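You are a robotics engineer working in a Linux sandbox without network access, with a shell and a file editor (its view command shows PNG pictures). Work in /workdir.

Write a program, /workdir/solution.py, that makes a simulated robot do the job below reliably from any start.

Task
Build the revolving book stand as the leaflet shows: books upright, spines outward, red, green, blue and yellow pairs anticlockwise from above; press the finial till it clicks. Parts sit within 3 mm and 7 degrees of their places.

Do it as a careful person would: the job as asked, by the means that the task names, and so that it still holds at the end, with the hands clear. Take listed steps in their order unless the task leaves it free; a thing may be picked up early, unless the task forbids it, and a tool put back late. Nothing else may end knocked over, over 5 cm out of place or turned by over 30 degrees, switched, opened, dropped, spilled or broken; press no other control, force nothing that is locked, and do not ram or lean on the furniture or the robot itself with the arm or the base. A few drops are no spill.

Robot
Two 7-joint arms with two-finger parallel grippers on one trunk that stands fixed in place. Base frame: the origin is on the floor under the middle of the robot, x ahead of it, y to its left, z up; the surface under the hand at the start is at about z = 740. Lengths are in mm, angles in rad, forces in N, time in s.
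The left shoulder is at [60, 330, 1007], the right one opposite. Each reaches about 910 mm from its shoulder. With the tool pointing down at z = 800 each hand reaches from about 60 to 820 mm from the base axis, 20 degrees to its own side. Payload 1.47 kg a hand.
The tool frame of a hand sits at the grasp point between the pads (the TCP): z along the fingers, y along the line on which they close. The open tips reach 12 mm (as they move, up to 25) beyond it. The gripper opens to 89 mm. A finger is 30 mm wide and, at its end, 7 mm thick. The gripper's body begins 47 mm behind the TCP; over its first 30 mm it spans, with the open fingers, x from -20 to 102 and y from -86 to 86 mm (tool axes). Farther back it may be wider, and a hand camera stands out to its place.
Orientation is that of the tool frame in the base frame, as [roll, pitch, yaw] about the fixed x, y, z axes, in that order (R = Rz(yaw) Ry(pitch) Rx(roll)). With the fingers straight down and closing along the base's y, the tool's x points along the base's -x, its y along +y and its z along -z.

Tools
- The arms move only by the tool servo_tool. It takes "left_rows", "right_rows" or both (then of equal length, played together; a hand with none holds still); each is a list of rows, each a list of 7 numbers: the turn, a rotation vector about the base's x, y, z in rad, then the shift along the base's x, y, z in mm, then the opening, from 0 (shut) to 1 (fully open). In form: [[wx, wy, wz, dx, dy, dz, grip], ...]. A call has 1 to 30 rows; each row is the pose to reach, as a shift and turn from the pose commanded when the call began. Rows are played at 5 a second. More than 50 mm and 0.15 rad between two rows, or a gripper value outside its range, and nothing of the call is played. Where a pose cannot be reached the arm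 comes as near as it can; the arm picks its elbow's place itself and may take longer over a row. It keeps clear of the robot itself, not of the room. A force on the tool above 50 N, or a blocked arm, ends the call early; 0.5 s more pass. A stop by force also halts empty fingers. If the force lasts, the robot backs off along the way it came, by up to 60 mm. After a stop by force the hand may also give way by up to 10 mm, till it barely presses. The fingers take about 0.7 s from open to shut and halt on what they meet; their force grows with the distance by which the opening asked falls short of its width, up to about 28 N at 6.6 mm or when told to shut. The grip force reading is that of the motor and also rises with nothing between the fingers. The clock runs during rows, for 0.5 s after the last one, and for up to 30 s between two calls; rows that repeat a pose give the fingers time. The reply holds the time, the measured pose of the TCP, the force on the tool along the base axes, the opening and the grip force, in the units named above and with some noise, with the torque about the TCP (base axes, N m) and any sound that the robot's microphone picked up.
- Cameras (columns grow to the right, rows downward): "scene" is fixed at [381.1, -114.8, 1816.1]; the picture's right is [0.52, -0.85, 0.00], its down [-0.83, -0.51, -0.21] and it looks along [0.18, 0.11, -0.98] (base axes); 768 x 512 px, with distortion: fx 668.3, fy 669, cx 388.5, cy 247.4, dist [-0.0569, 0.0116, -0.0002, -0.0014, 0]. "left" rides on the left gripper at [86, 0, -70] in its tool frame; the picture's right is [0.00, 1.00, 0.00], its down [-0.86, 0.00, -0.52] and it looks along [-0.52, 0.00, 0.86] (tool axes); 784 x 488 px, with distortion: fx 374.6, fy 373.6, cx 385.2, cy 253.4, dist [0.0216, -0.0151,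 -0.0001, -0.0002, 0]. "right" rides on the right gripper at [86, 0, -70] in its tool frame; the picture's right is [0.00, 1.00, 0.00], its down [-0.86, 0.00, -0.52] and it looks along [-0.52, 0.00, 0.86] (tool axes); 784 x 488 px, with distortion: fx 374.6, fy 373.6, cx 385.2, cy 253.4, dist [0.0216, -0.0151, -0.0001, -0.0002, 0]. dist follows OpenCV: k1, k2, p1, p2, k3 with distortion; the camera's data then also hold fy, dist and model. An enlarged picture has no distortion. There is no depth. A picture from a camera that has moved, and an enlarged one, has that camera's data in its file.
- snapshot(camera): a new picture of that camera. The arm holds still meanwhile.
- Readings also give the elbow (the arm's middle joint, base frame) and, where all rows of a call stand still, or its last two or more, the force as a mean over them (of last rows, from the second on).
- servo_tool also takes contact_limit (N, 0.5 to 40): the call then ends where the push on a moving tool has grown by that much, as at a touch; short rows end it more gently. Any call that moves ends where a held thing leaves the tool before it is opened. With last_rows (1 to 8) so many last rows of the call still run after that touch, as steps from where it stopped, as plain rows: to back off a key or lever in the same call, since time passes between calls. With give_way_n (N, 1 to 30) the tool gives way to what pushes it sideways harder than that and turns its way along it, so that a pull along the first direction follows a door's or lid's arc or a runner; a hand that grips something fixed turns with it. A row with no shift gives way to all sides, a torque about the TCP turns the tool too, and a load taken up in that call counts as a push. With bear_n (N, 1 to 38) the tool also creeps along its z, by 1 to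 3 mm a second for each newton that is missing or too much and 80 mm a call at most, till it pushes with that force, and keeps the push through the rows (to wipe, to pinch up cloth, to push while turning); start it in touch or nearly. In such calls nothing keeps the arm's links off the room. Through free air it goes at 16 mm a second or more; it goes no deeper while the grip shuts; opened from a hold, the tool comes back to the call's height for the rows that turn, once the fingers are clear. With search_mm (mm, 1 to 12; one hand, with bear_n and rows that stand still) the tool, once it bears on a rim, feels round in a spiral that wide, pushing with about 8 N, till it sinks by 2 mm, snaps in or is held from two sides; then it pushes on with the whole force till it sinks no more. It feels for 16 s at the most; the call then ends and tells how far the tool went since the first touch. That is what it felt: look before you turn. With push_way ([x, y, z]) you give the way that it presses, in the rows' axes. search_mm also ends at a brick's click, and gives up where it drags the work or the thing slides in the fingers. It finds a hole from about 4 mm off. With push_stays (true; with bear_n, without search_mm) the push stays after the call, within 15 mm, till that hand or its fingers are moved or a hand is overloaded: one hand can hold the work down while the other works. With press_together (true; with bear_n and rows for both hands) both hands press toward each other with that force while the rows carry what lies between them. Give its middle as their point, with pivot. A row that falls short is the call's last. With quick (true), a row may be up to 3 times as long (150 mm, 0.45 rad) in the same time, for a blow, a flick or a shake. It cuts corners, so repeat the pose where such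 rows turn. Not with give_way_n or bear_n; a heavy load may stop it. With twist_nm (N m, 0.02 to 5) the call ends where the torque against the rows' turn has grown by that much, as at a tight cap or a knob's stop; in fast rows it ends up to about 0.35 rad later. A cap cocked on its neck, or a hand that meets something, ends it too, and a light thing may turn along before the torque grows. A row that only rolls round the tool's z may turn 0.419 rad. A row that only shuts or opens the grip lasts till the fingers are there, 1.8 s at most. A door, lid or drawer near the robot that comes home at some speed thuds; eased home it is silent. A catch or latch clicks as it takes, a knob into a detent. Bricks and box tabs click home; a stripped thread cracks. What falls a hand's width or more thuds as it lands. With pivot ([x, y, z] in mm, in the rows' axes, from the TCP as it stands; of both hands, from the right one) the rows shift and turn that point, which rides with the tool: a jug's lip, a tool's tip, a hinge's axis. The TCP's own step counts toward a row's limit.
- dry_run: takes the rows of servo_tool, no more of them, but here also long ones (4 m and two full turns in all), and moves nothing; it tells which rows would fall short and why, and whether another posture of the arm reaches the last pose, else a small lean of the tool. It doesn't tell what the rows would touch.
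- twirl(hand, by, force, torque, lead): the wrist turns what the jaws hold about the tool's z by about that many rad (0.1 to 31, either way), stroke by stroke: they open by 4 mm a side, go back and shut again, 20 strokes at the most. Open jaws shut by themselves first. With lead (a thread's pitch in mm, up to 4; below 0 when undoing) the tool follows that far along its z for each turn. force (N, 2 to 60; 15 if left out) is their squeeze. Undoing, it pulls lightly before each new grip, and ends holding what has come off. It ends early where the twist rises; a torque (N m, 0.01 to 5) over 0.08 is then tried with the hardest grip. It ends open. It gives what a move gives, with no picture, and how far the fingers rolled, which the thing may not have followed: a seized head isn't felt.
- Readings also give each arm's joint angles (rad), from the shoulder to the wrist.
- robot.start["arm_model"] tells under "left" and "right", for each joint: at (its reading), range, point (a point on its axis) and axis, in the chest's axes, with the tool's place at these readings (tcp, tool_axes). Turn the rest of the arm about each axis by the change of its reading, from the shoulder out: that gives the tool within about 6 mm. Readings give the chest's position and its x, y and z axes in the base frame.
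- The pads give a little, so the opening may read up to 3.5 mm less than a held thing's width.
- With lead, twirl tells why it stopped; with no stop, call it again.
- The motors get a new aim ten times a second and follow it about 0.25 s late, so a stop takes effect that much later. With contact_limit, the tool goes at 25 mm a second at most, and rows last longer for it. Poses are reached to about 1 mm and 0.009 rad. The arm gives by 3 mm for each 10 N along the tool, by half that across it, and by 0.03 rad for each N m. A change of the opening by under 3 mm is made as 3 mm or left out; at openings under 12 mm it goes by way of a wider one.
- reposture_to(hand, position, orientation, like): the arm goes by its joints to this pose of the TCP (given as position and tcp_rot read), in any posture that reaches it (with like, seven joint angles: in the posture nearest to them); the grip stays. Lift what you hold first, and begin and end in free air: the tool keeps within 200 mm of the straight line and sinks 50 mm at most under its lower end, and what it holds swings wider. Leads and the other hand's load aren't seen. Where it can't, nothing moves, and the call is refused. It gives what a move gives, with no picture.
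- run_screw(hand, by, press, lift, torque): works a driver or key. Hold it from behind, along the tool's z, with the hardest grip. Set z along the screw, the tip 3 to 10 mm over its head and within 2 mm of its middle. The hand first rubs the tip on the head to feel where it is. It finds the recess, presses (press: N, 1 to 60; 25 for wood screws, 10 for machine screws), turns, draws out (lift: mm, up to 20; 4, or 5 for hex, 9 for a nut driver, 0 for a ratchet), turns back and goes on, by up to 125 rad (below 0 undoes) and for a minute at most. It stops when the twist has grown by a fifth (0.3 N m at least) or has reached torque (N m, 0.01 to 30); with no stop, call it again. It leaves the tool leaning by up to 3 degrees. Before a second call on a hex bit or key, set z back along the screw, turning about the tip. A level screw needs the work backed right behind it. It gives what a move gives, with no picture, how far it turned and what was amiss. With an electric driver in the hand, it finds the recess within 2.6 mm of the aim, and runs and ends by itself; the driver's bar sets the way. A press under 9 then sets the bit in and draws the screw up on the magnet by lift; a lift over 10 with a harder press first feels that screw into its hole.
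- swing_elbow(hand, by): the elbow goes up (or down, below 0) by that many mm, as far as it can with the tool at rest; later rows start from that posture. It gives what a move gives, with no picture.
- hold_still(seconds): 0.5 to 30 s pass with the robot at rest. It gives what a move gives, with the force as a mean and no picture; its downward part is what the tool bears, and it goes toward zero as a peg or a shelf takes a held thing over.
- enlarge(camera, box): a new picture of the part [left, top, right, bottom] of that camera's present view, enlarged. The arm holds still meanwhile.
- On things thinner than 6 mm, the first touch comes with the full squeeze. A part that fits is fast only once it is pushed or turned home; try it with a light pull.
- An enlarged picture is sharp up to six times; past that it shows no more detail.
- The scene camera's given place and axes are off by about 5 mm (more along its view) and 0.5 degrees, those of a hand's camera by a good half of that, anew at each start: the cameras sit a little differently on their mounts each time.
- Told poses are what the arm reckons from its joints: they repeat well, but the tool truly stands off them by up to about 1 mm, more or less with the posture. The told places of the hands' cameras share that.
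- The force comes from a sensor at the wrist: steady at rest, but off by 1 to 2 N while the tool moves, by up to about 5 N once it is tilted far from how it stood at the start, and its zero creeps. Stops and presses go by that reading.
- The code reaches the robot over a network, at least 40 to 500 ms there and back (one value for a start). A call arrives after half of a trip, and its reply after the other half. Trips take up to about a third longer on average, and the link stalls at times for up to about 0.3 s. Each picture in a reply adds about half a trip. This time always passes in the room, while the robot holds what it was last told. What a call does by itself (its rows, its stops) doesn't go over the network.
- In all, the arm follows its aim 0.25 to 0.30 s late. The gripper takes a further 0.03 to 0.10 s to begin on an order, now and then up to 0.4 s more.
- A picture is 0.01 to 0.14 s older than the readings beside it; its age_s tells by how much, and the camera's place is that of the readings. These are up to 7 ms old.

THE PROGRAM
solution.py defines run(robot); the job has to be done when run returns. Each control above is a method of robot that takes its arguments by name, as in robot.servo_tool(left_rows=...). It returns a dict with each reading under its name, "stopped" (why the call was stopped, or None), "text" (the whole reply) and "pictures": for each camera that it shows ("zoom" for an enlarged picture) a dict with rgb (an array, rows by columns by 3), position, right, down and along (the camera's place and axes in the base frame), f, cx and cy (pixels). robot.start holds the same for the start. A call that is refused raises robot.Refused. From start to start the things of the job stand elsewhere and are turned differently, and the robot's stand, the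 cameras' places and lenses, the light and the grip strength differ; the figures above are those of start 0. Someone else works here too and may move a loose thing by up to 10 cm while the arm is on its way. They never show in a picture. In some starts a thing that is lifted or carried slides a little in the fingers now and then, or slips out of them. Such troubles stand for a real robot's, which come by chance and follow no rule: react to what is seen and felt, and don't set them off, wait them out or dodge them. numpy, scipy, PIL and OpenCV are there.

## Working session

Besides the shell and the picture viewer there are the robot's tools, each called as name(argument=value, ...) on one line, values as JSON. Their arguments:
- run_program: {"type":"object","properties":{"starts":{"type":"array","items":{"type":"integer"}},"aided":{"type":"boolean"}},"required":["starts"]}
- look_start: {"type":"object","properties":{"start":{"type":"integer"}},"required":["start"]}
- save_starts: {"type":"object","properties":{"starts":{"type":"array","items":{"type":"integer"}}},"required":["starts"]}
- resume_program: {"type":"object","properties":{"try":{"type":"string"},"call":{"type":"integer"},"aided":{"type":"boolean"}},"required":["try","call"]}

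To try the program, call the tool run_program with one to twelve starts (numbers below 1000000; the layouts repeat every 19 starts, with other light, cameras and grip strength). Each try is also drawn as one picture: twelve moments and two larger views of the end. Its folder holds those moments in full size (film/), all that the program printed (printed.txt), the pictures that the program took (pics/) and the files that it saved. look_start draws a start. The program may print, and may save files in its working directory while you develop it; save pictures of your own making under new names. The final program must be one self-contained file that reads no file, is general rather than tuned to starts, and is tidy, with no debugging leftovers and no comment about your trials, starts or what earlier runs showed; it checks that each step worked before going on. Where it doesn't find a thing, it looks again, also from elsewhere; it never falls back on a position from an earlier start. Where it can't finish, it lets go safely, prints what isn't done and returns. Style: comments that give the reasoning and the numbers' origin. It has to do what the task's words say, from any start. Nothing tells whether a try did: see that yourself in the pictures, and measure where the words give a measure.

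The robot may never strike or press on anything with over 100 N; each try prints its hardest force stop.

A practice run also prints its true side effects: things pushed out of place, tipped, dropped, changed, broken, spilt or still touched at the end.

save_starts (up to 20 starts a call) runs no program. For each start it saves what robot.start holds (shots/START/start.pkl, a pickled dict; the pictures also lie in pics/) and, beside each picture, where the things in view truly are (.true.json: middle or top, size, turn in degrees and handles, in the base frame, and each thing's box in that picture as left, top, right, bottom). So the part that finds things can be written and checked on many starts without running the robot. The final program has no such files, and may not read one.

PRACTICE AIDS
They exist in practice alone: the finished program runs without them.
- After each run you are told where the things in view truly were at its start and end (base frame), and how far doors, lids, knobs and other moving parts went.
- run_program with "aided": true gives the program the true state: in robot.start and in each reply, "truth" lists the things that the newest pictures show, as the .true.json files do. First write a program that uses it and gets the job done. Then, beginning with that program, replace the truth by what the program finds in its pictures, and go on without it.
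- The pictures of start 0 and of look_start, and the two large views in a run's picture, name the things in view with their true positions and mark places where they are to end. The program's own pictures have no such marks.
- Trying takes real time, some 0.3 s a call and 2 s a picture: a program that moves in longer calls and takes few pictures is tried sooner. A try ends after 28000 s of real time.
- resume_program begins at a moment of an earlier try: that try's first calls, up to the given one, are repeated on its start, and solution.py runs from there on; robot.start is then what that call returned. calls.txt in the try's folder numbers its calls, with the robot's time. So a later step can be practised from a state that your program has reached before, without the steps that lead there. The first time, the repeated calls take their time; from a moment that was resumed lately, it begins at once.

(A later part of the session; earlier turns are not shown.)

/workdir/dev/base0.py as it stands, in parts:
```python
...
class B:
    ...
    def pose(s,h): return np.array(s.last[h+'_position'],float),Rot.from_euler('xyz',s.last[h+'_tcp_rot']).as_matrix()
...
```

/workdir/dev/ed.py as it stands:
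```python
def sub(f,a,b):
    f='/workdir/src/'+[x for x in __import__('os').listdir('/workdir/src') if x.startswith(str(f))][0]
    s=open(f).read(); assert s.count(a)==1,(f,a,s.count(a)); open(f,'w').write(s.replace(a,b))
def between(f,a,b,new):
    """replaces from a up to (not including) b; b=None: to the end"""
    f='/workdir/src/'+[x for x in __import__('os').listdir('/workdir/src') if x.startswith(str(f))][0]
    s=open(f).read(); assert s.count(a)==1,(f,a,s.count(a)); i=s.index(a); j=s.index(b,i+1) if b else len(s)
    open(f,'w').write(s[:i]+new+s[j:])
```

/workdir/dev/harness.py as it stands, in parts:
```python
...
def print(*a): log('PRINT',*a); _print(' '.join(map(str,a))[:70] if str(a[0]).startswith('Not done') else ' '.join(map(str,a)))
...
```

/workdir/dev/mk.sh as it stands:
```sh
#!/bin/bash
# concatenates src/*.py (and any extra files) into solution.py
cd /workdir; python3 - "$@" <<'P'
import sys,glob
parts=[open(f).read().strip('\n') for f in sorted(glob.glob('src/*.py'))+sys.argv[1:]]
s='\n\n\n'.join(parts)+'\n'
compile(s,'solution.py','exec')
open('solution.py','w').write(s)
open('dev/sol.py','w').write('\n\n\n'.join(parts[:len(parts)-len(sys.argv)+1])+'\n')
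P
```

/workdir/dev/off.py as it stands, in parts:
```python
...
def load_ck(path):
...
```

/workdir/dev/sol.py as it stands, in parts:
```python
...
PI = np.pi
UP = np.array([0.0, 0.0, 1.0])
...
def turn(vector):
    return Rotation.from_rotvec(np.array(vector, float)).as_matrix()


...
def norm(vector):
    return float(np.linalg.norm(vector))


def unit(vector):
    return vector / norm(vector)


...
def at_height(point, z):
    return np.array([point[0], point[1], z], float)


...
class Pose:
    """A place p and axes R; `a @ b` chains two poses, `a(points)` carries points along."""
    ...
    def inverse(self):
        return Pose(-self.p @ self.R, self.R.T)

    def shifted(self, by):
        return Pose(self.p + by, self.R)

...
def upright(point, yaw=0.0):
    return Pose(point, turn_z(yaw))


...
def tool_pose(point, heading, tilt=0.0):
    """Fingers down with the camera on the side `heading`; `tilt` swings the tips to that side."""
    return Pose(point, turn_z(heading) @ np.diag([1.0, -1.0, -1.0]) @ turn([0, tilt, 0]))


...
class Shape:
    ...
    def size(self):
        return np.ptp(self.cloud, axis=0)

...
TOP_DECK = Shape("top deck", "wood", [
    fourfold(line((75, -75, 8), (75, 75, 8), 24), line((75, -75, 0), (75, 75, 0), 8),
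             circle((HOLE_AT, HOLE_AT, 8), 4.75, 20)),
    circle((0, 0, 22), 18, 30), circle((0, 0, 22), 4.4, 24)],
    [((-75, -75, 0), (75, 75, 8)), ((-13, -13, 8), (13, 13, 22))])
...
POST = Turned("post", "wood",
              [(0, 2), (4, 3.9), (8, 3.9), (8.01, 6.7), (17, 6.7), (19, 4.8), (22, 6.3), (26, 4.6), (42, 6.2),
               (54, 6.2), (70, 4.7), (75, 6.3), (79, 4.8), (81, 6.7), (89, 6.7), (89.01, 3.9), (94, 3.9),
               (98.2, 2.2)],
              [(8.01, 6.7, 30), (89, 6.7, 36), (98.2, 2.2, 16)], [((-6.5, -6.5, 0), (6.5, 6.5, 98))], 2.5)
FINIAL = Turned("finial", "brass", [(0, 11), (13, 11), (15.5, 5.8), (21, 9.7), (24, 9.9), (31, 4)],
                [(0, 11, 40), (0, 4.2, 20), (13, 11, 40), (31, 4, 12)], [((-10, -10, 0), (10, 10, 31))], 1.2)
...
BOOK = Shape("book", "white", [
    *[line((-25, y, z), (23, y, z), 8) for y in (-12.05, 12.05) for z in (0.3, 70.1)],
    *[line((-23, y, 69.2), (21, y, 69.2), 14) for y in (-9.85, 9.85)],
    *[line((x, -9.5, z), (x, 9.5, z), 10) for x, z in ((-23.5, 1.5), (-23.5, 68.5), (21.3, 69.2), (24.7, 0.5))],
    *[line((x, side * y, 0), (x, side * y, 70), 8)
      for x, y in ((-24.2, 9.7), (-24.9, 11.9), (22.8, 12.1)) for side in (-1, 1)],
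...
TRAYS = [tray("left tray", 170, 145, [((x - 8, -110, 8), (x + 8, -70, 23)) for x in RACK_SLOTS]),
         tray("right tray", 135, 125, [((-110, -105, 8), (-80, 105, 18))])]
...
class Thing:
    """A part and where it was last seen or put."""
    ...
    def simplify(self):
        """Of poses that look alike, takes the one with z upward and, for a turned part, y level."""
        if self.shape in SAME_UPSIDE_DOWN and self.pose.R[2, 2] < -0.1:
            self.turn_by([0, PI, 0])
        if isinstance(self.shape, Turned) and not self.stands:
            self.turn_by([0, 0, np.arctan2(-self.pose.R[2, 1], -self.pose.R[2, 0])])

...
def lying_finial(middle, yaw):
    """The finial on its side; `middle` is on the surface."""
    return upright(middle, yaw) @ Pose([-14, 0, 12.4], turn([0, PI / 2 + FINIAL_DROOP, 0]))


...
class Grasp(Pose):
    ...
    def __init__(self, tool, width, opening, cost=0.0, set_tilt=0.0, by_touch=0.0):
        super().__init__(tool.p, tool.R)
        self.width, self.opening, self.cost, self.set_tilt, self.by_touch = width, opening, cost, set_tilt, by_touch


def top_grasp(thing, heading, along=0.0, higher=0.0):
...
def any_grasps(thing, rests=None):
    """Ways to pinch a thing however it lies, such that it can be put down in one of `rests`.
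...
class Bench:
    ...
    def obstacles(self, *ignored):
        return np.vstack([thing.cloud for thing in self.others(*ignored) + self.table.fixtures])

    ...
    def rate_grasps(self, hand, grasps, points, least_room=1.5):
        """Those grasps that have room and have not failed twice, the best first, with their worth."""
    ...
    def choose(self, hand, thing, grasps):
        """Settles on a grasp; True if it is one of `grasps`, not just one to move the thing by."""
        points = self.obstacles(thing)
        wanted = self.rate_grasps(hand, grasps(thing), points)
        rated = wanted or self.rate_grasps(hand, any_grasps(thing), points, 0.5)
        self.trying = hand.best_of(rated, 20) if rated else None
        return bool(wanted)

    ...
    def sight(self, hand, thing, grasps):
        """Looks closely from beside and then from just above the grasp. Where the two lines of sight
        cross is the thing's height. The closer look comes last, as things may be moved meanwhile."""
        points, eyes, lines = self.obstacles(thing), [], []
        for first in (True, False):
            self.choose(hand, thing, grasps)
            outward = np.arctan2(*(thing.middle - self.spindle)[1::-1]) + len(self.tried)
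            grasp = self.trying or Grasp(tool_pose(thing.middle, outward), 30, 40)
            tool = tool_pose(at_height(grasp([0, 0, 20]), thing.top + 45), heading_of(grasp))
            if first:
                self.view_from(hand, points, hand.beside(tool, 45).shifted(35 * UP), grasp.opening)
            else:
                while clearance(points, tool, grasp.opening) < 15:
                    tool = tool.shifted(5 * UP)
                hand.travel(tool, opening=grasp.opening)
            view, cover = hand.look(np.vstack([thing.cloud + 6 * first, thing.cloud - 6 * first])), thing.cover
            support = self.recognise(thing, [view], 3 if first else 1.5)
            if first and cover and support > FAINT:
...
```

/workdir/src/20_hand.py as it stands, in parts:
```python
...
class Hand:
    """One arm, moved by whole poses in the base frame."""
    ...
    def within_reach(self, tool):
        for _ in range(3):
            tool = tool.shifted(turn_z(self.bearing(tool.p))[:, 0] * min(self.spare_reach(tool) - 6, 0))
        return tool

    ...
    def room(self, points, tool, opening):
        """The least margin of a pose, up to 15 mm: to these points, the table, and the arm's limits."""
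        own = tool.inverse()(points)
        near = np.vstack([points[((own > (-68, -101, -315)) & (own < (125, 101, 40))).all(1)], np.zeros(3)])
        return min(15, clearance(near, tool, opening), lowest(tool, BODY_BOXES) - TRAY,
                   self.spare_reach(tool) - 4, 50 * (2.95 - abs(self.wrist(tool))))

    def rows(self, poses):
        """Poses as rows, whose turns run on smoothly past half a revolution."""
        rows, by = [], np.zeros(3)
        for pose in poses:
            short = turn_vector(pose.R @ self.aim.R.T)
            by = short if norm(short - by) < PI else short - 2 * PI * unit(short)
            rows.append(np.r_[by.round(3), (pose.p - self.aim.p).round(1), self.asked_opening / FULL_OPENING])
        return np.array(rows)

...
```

View /workdir/runs/034_start124/film.png

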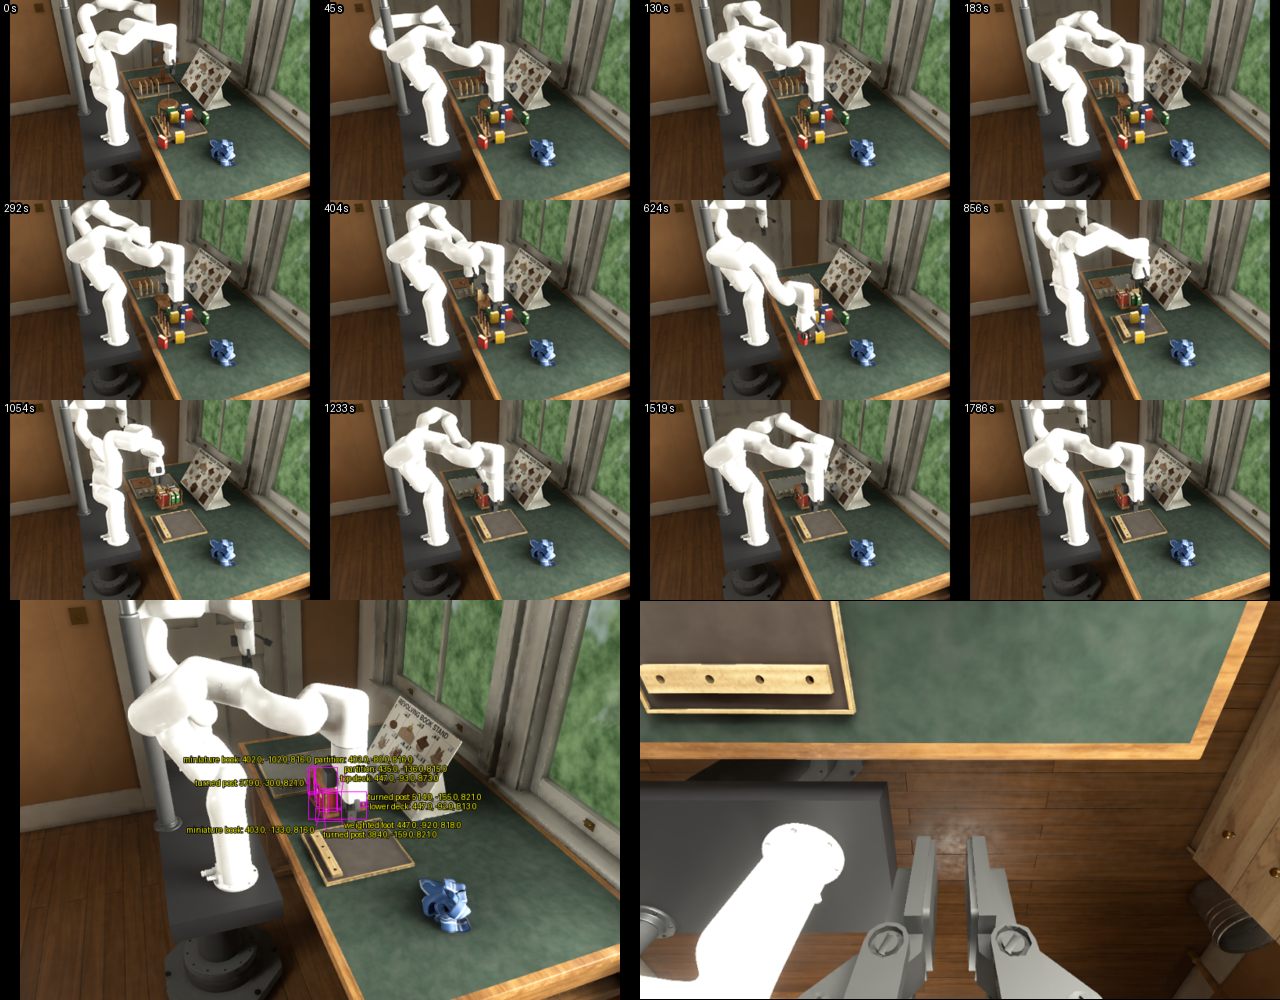

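```bash
cd /workdir/dev; export OMP_NUM_THREADS=1 OPENBLAS_NUM_THREADS=1; sed -n '/    def best_of/,/^    def [a-z_]*(self.*):$/p;/    def feel/,/^    def [a-z_]*(self.*):$/p;/    def release/,$p' ../src/20_hand.py; python3 - <<'E'
from ed import *
sub('30','''        points = self.obstacles(thing)
        wanted = self.rate_grasps(hand, grasps(thing), points)
        rated = wanted or self.rate_grasps(hand, any_grasps(thing), points, 0.5)
''','''        def within_reach(grasps, least_room):
            rated = self.rate_grasps(hand, grasps, points, least_room)
            return list(itertools.islice((pair for pair in rated if hand.find_way(points, pair[1])), 20))
        points = self.obstacles(thing)
        wanted = within_reach(grasps(thing), 1.5)
        rated = wanted or within_reach(any_grasps(thing), 0.5)
''')
sub('30','''        grasp = self.trying
        way = unit(UP - grasp.R[:, 1] * grasp.R[2, 1])
''','''        grasp, way = self.trying, self.trying.way
''')
sub('25','''set_tilt, by_touch
''','''set_tilt, by_touch
        self.way = unit(UP - self.R[:, 1] * self.R[2, 1])    # out of the grasp, in the plane of the pads
''')
sub('20','''    def rows(self, poses):''','''    def find_way(self, points, grasp):
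        """Whether the way out of a grasp is free: 28 mm along it, then up. From under the edge of
        a deck it has to lead back along the fingers."""
        for grasp.way in (grasp.way, -grasp.R[:, 2]):
            if all(self.room(points, grasp.shifted(grasp.way * min(far, 28) + UP * max(far - 28, 0)), grasp.opening) > 0.5
                   for far in range(14, 150, 14)):
                return True
        return False

    def rows(self, poses):''')
E
./mk.sh; cat > t_near.py <<'E'
from off import *
J=load_ck('/workdir/runs/034_start124/ck_822.pkl'); J.loose=[]; J.tried=[]; Hand.best_of=lambda s,r,n: r[0][1]
rng=np.random.default_rng(1); c=J.spindle; J.left.aim=tool_pose([500,0,950],0.)
def sample(shape):
    while True:
        p=c+at_height(rng.uniform(-150,150,3),0); yaw=rng.uniform(0,2*PI)
        if shape is FINIAL: t=Thing(FINIAL,lying_finial(p,yaw))
        else:
            t=Thing(shape,upright(p,yaw)@Pose(R=turn([0,PI/2,0] if shape is POST else [PI/2,0,0]))); t.pose=t.pose.shifted(p-at_height(t.middle,t.bottom)); t.simplify()
        tr=[f for f in J.table.fixtures if f.shape in TRAYS]; ins=[(abs(f.pose.inverse()(t.cloud)[:,:2])<f.shape.size[:2]/2+e).all(1) for f in tr for e in (0,-7)]
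        if ins[1].all() or ins[3].all(): t.pose=t.pose.shifted(8*UP)
        elif ins[0].any() or ins[2].any(): continue
        if np.linalg.norm((t.cloud-c)[:,:2],axis=1).min()>71: return t
t=Thing(FINIAL,lying_finial(np.array([531.4,-5.2,740]),np.radians(106.3))); t0=time.time(); print(J.choose(J.left,t,work_grasps),J.trying and (J.trying.p,J.trying.R[:,2],J.trying.way),time.time()-t0)
for shape,n in ((FINIAL,80),(BOOK,30),(POST,30)):
    if shape is BOOK: J.built=[b for b in J.built if b.shape is not TOP_DECK]
    if shape is POST: J.built=[b for b in J.built if b.shape is not BOOK]
    h=J.left if shape is FINIAL else J.right; res=[]; t0=time.time()
    for _ in range(n):
        t=sample(shape); J.choose(h,t,work_grasps); res.append((abs(J.deck.pose.inverse()(t.middle)[:2]).max()-76,bool(J.trying),norm((t.middle-c)[:2])))
    print(shape.name,'%.1fs'%((time.time()-t0)/n),'fail',[(round(a),round(r)) for a,b,r in sorted(res) if not b],'ok',[round(a) for a,b,r in sorted(res) if b][:14])
E
python3 t_near.py
```

```text
    def best_of(self, rated, margin):
        """The best of some rated poses, or one up to `margin` worse if only that is in reach."""
        rated = sorted(rated, key=lambda pair: -pair[0])[:20]
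        return next((tool for worth, tool in rated if worth > rated[0][0] - margin and self.reaches(tool)), rated[0][1])

    def play(self, poses, **options):
    def feel(self, tool, speed, limit):
        """Moves until the push has grown by `limit`; True if it did."""
        return self.play(self.leg(self.aim, tool, speed), contact_limit=limit)

    def set_opening(self, opening):
    def release(self, opening=None):
        self.thing = None
        self.set_opening(opening or self.grasp.opening)
False (array([534.7 ,  -0.26, 772.55]), array([-0.39, -0.22, -0.9 ]), array([0.39, 0.22, 0.9 ])) 0.39609217643737793
finial 0.5s fail [(-10, 93), (-7, 95), (-4, 89), (-3, 101), (0, 89), (4, 90), (5, 91), (7, 114), (7, 107), (7, 95), (9, 100), (11, 106), (12, 106), (13, 116), (13, 98), (13, 102), (14, 90), (15, 104), (16, 100), (17, 94), (17, 92), (19, 99), (20, 105), (20, 120), (25, 102), (28, 137), (30, 109), (30, 142), (38, 135), (41, 121), (42, 122), (62, 141), (70, 168)] ok [-2, 10, 10, 19, 20, 23, 23, 24, 25, 26, 26, 26, 28, 28]
book 1.1s fail [] ok [-2, -1, 15, 17, 18, 19, 28, 29, 31, 31, 35, 40, 41, 47]
post 0.3s fail [(-9, 92), (-4, 83), (4, 100), (6, 111), (12, 93), (12, 92), (21, 96), (22, 111), (26, 103), (31, 108)] ok [27, 29, 34, 42, 45, 50, 50, 50, 51, 51, 53, 56, 58, 59]
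```

```bash
cd /workdir && ls && wc -l src/* && cat dev/t_near.py
```

```text
dev
keep
pics
runs
shots
solution.py
src
start0
   120 src/10_base.py
   248 src/12_shapes.py
   223 src/14_view.py
   301 src/16_find.py
   292 src/20_hand.py
   126 src/25_grasp.py
   500 src/30_bench.py
   477 src/40_job.py
  2287 total
from off import *
J=load_ck('/workdir/runs/034_start124/ck_822.pkl'); J.loose=[]; J.tried=[]; Hand.best_of=lambda s,r,n: r[0][1]
rng=np.random.default_rng(1); c=J.spindle; J.left.aim=tool_pose([500,0,950],0.)
def sample(shape):
    while True:
        p=c+at_height(rng.uniform(-150,150,3),0); yaw=rng.uniform(0,2*PI)
        if shape is FINIAL: t=Thing(FINIAL,lying_finial(p,yaw))
        else:
            t=Thing(shape,upright(p,yaw)@Pose(R=turn([0,PI/2,0] if shape is POST else [PI/2,0,0]))); t.pose=t.pose.shifted(p-at_height(t.middle,t.bottom)); t.simplify()
        tr=[f for f in J.table.fixtures if f.shape in TRAYS]; ins=[(abs(f.pose.inverse()(t.cloud)[:,:2])<f.shape.size[:2]/2+e).all(1) for f in tr for e in (0,-7)]
        if ins[1].all() or ins[3].all(): t.pose=t.pose.shifted(8*UP)
        elif ins[0].any() or ins[2].any(): continue
        if np.linalg.norm((t.cloud-c)[:,:2],axis=1).min()>71: return t
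t=Thing(FINIAL,lying_finial(np.array([531.4,-5.2,740]),np.radians(106.3))); t0=time.time(); print(J.choose(J.left,t,work_grasps),J.trying and (J.trying.p,J.trying.R[:,2],J.trying.way),time.time()-t0)
for shape,n in ((FINIAL,80),(BOOK,30),(POST,30)):
    if shape is BOOK: J.built=[b for b in J.built if b.shape is not TOP_DECK]
    if shape is POST: J.built=[b for b in J.built if b.shape is not BOOK]
    h=J.left if shape is FINIAL else J.right; res=[]; t0=time.time()
    for _ in range(n):
        t=sample(shape); J.choose(h,t,work_grasps); res.append((abs(J.deck.pose.inverse()(t.middle)[:2]).max()-76,bool(J.trying),norm((t.middle-c)[:2])))
    print(shape.name,'%.1fs'%((time.time()-t0)/n),'fail',[(round(a),round(r)) for a,b,r in sorted(res) if not b],'ok',[round(a) for a,b,r in sorted(res) if b][:14])
```

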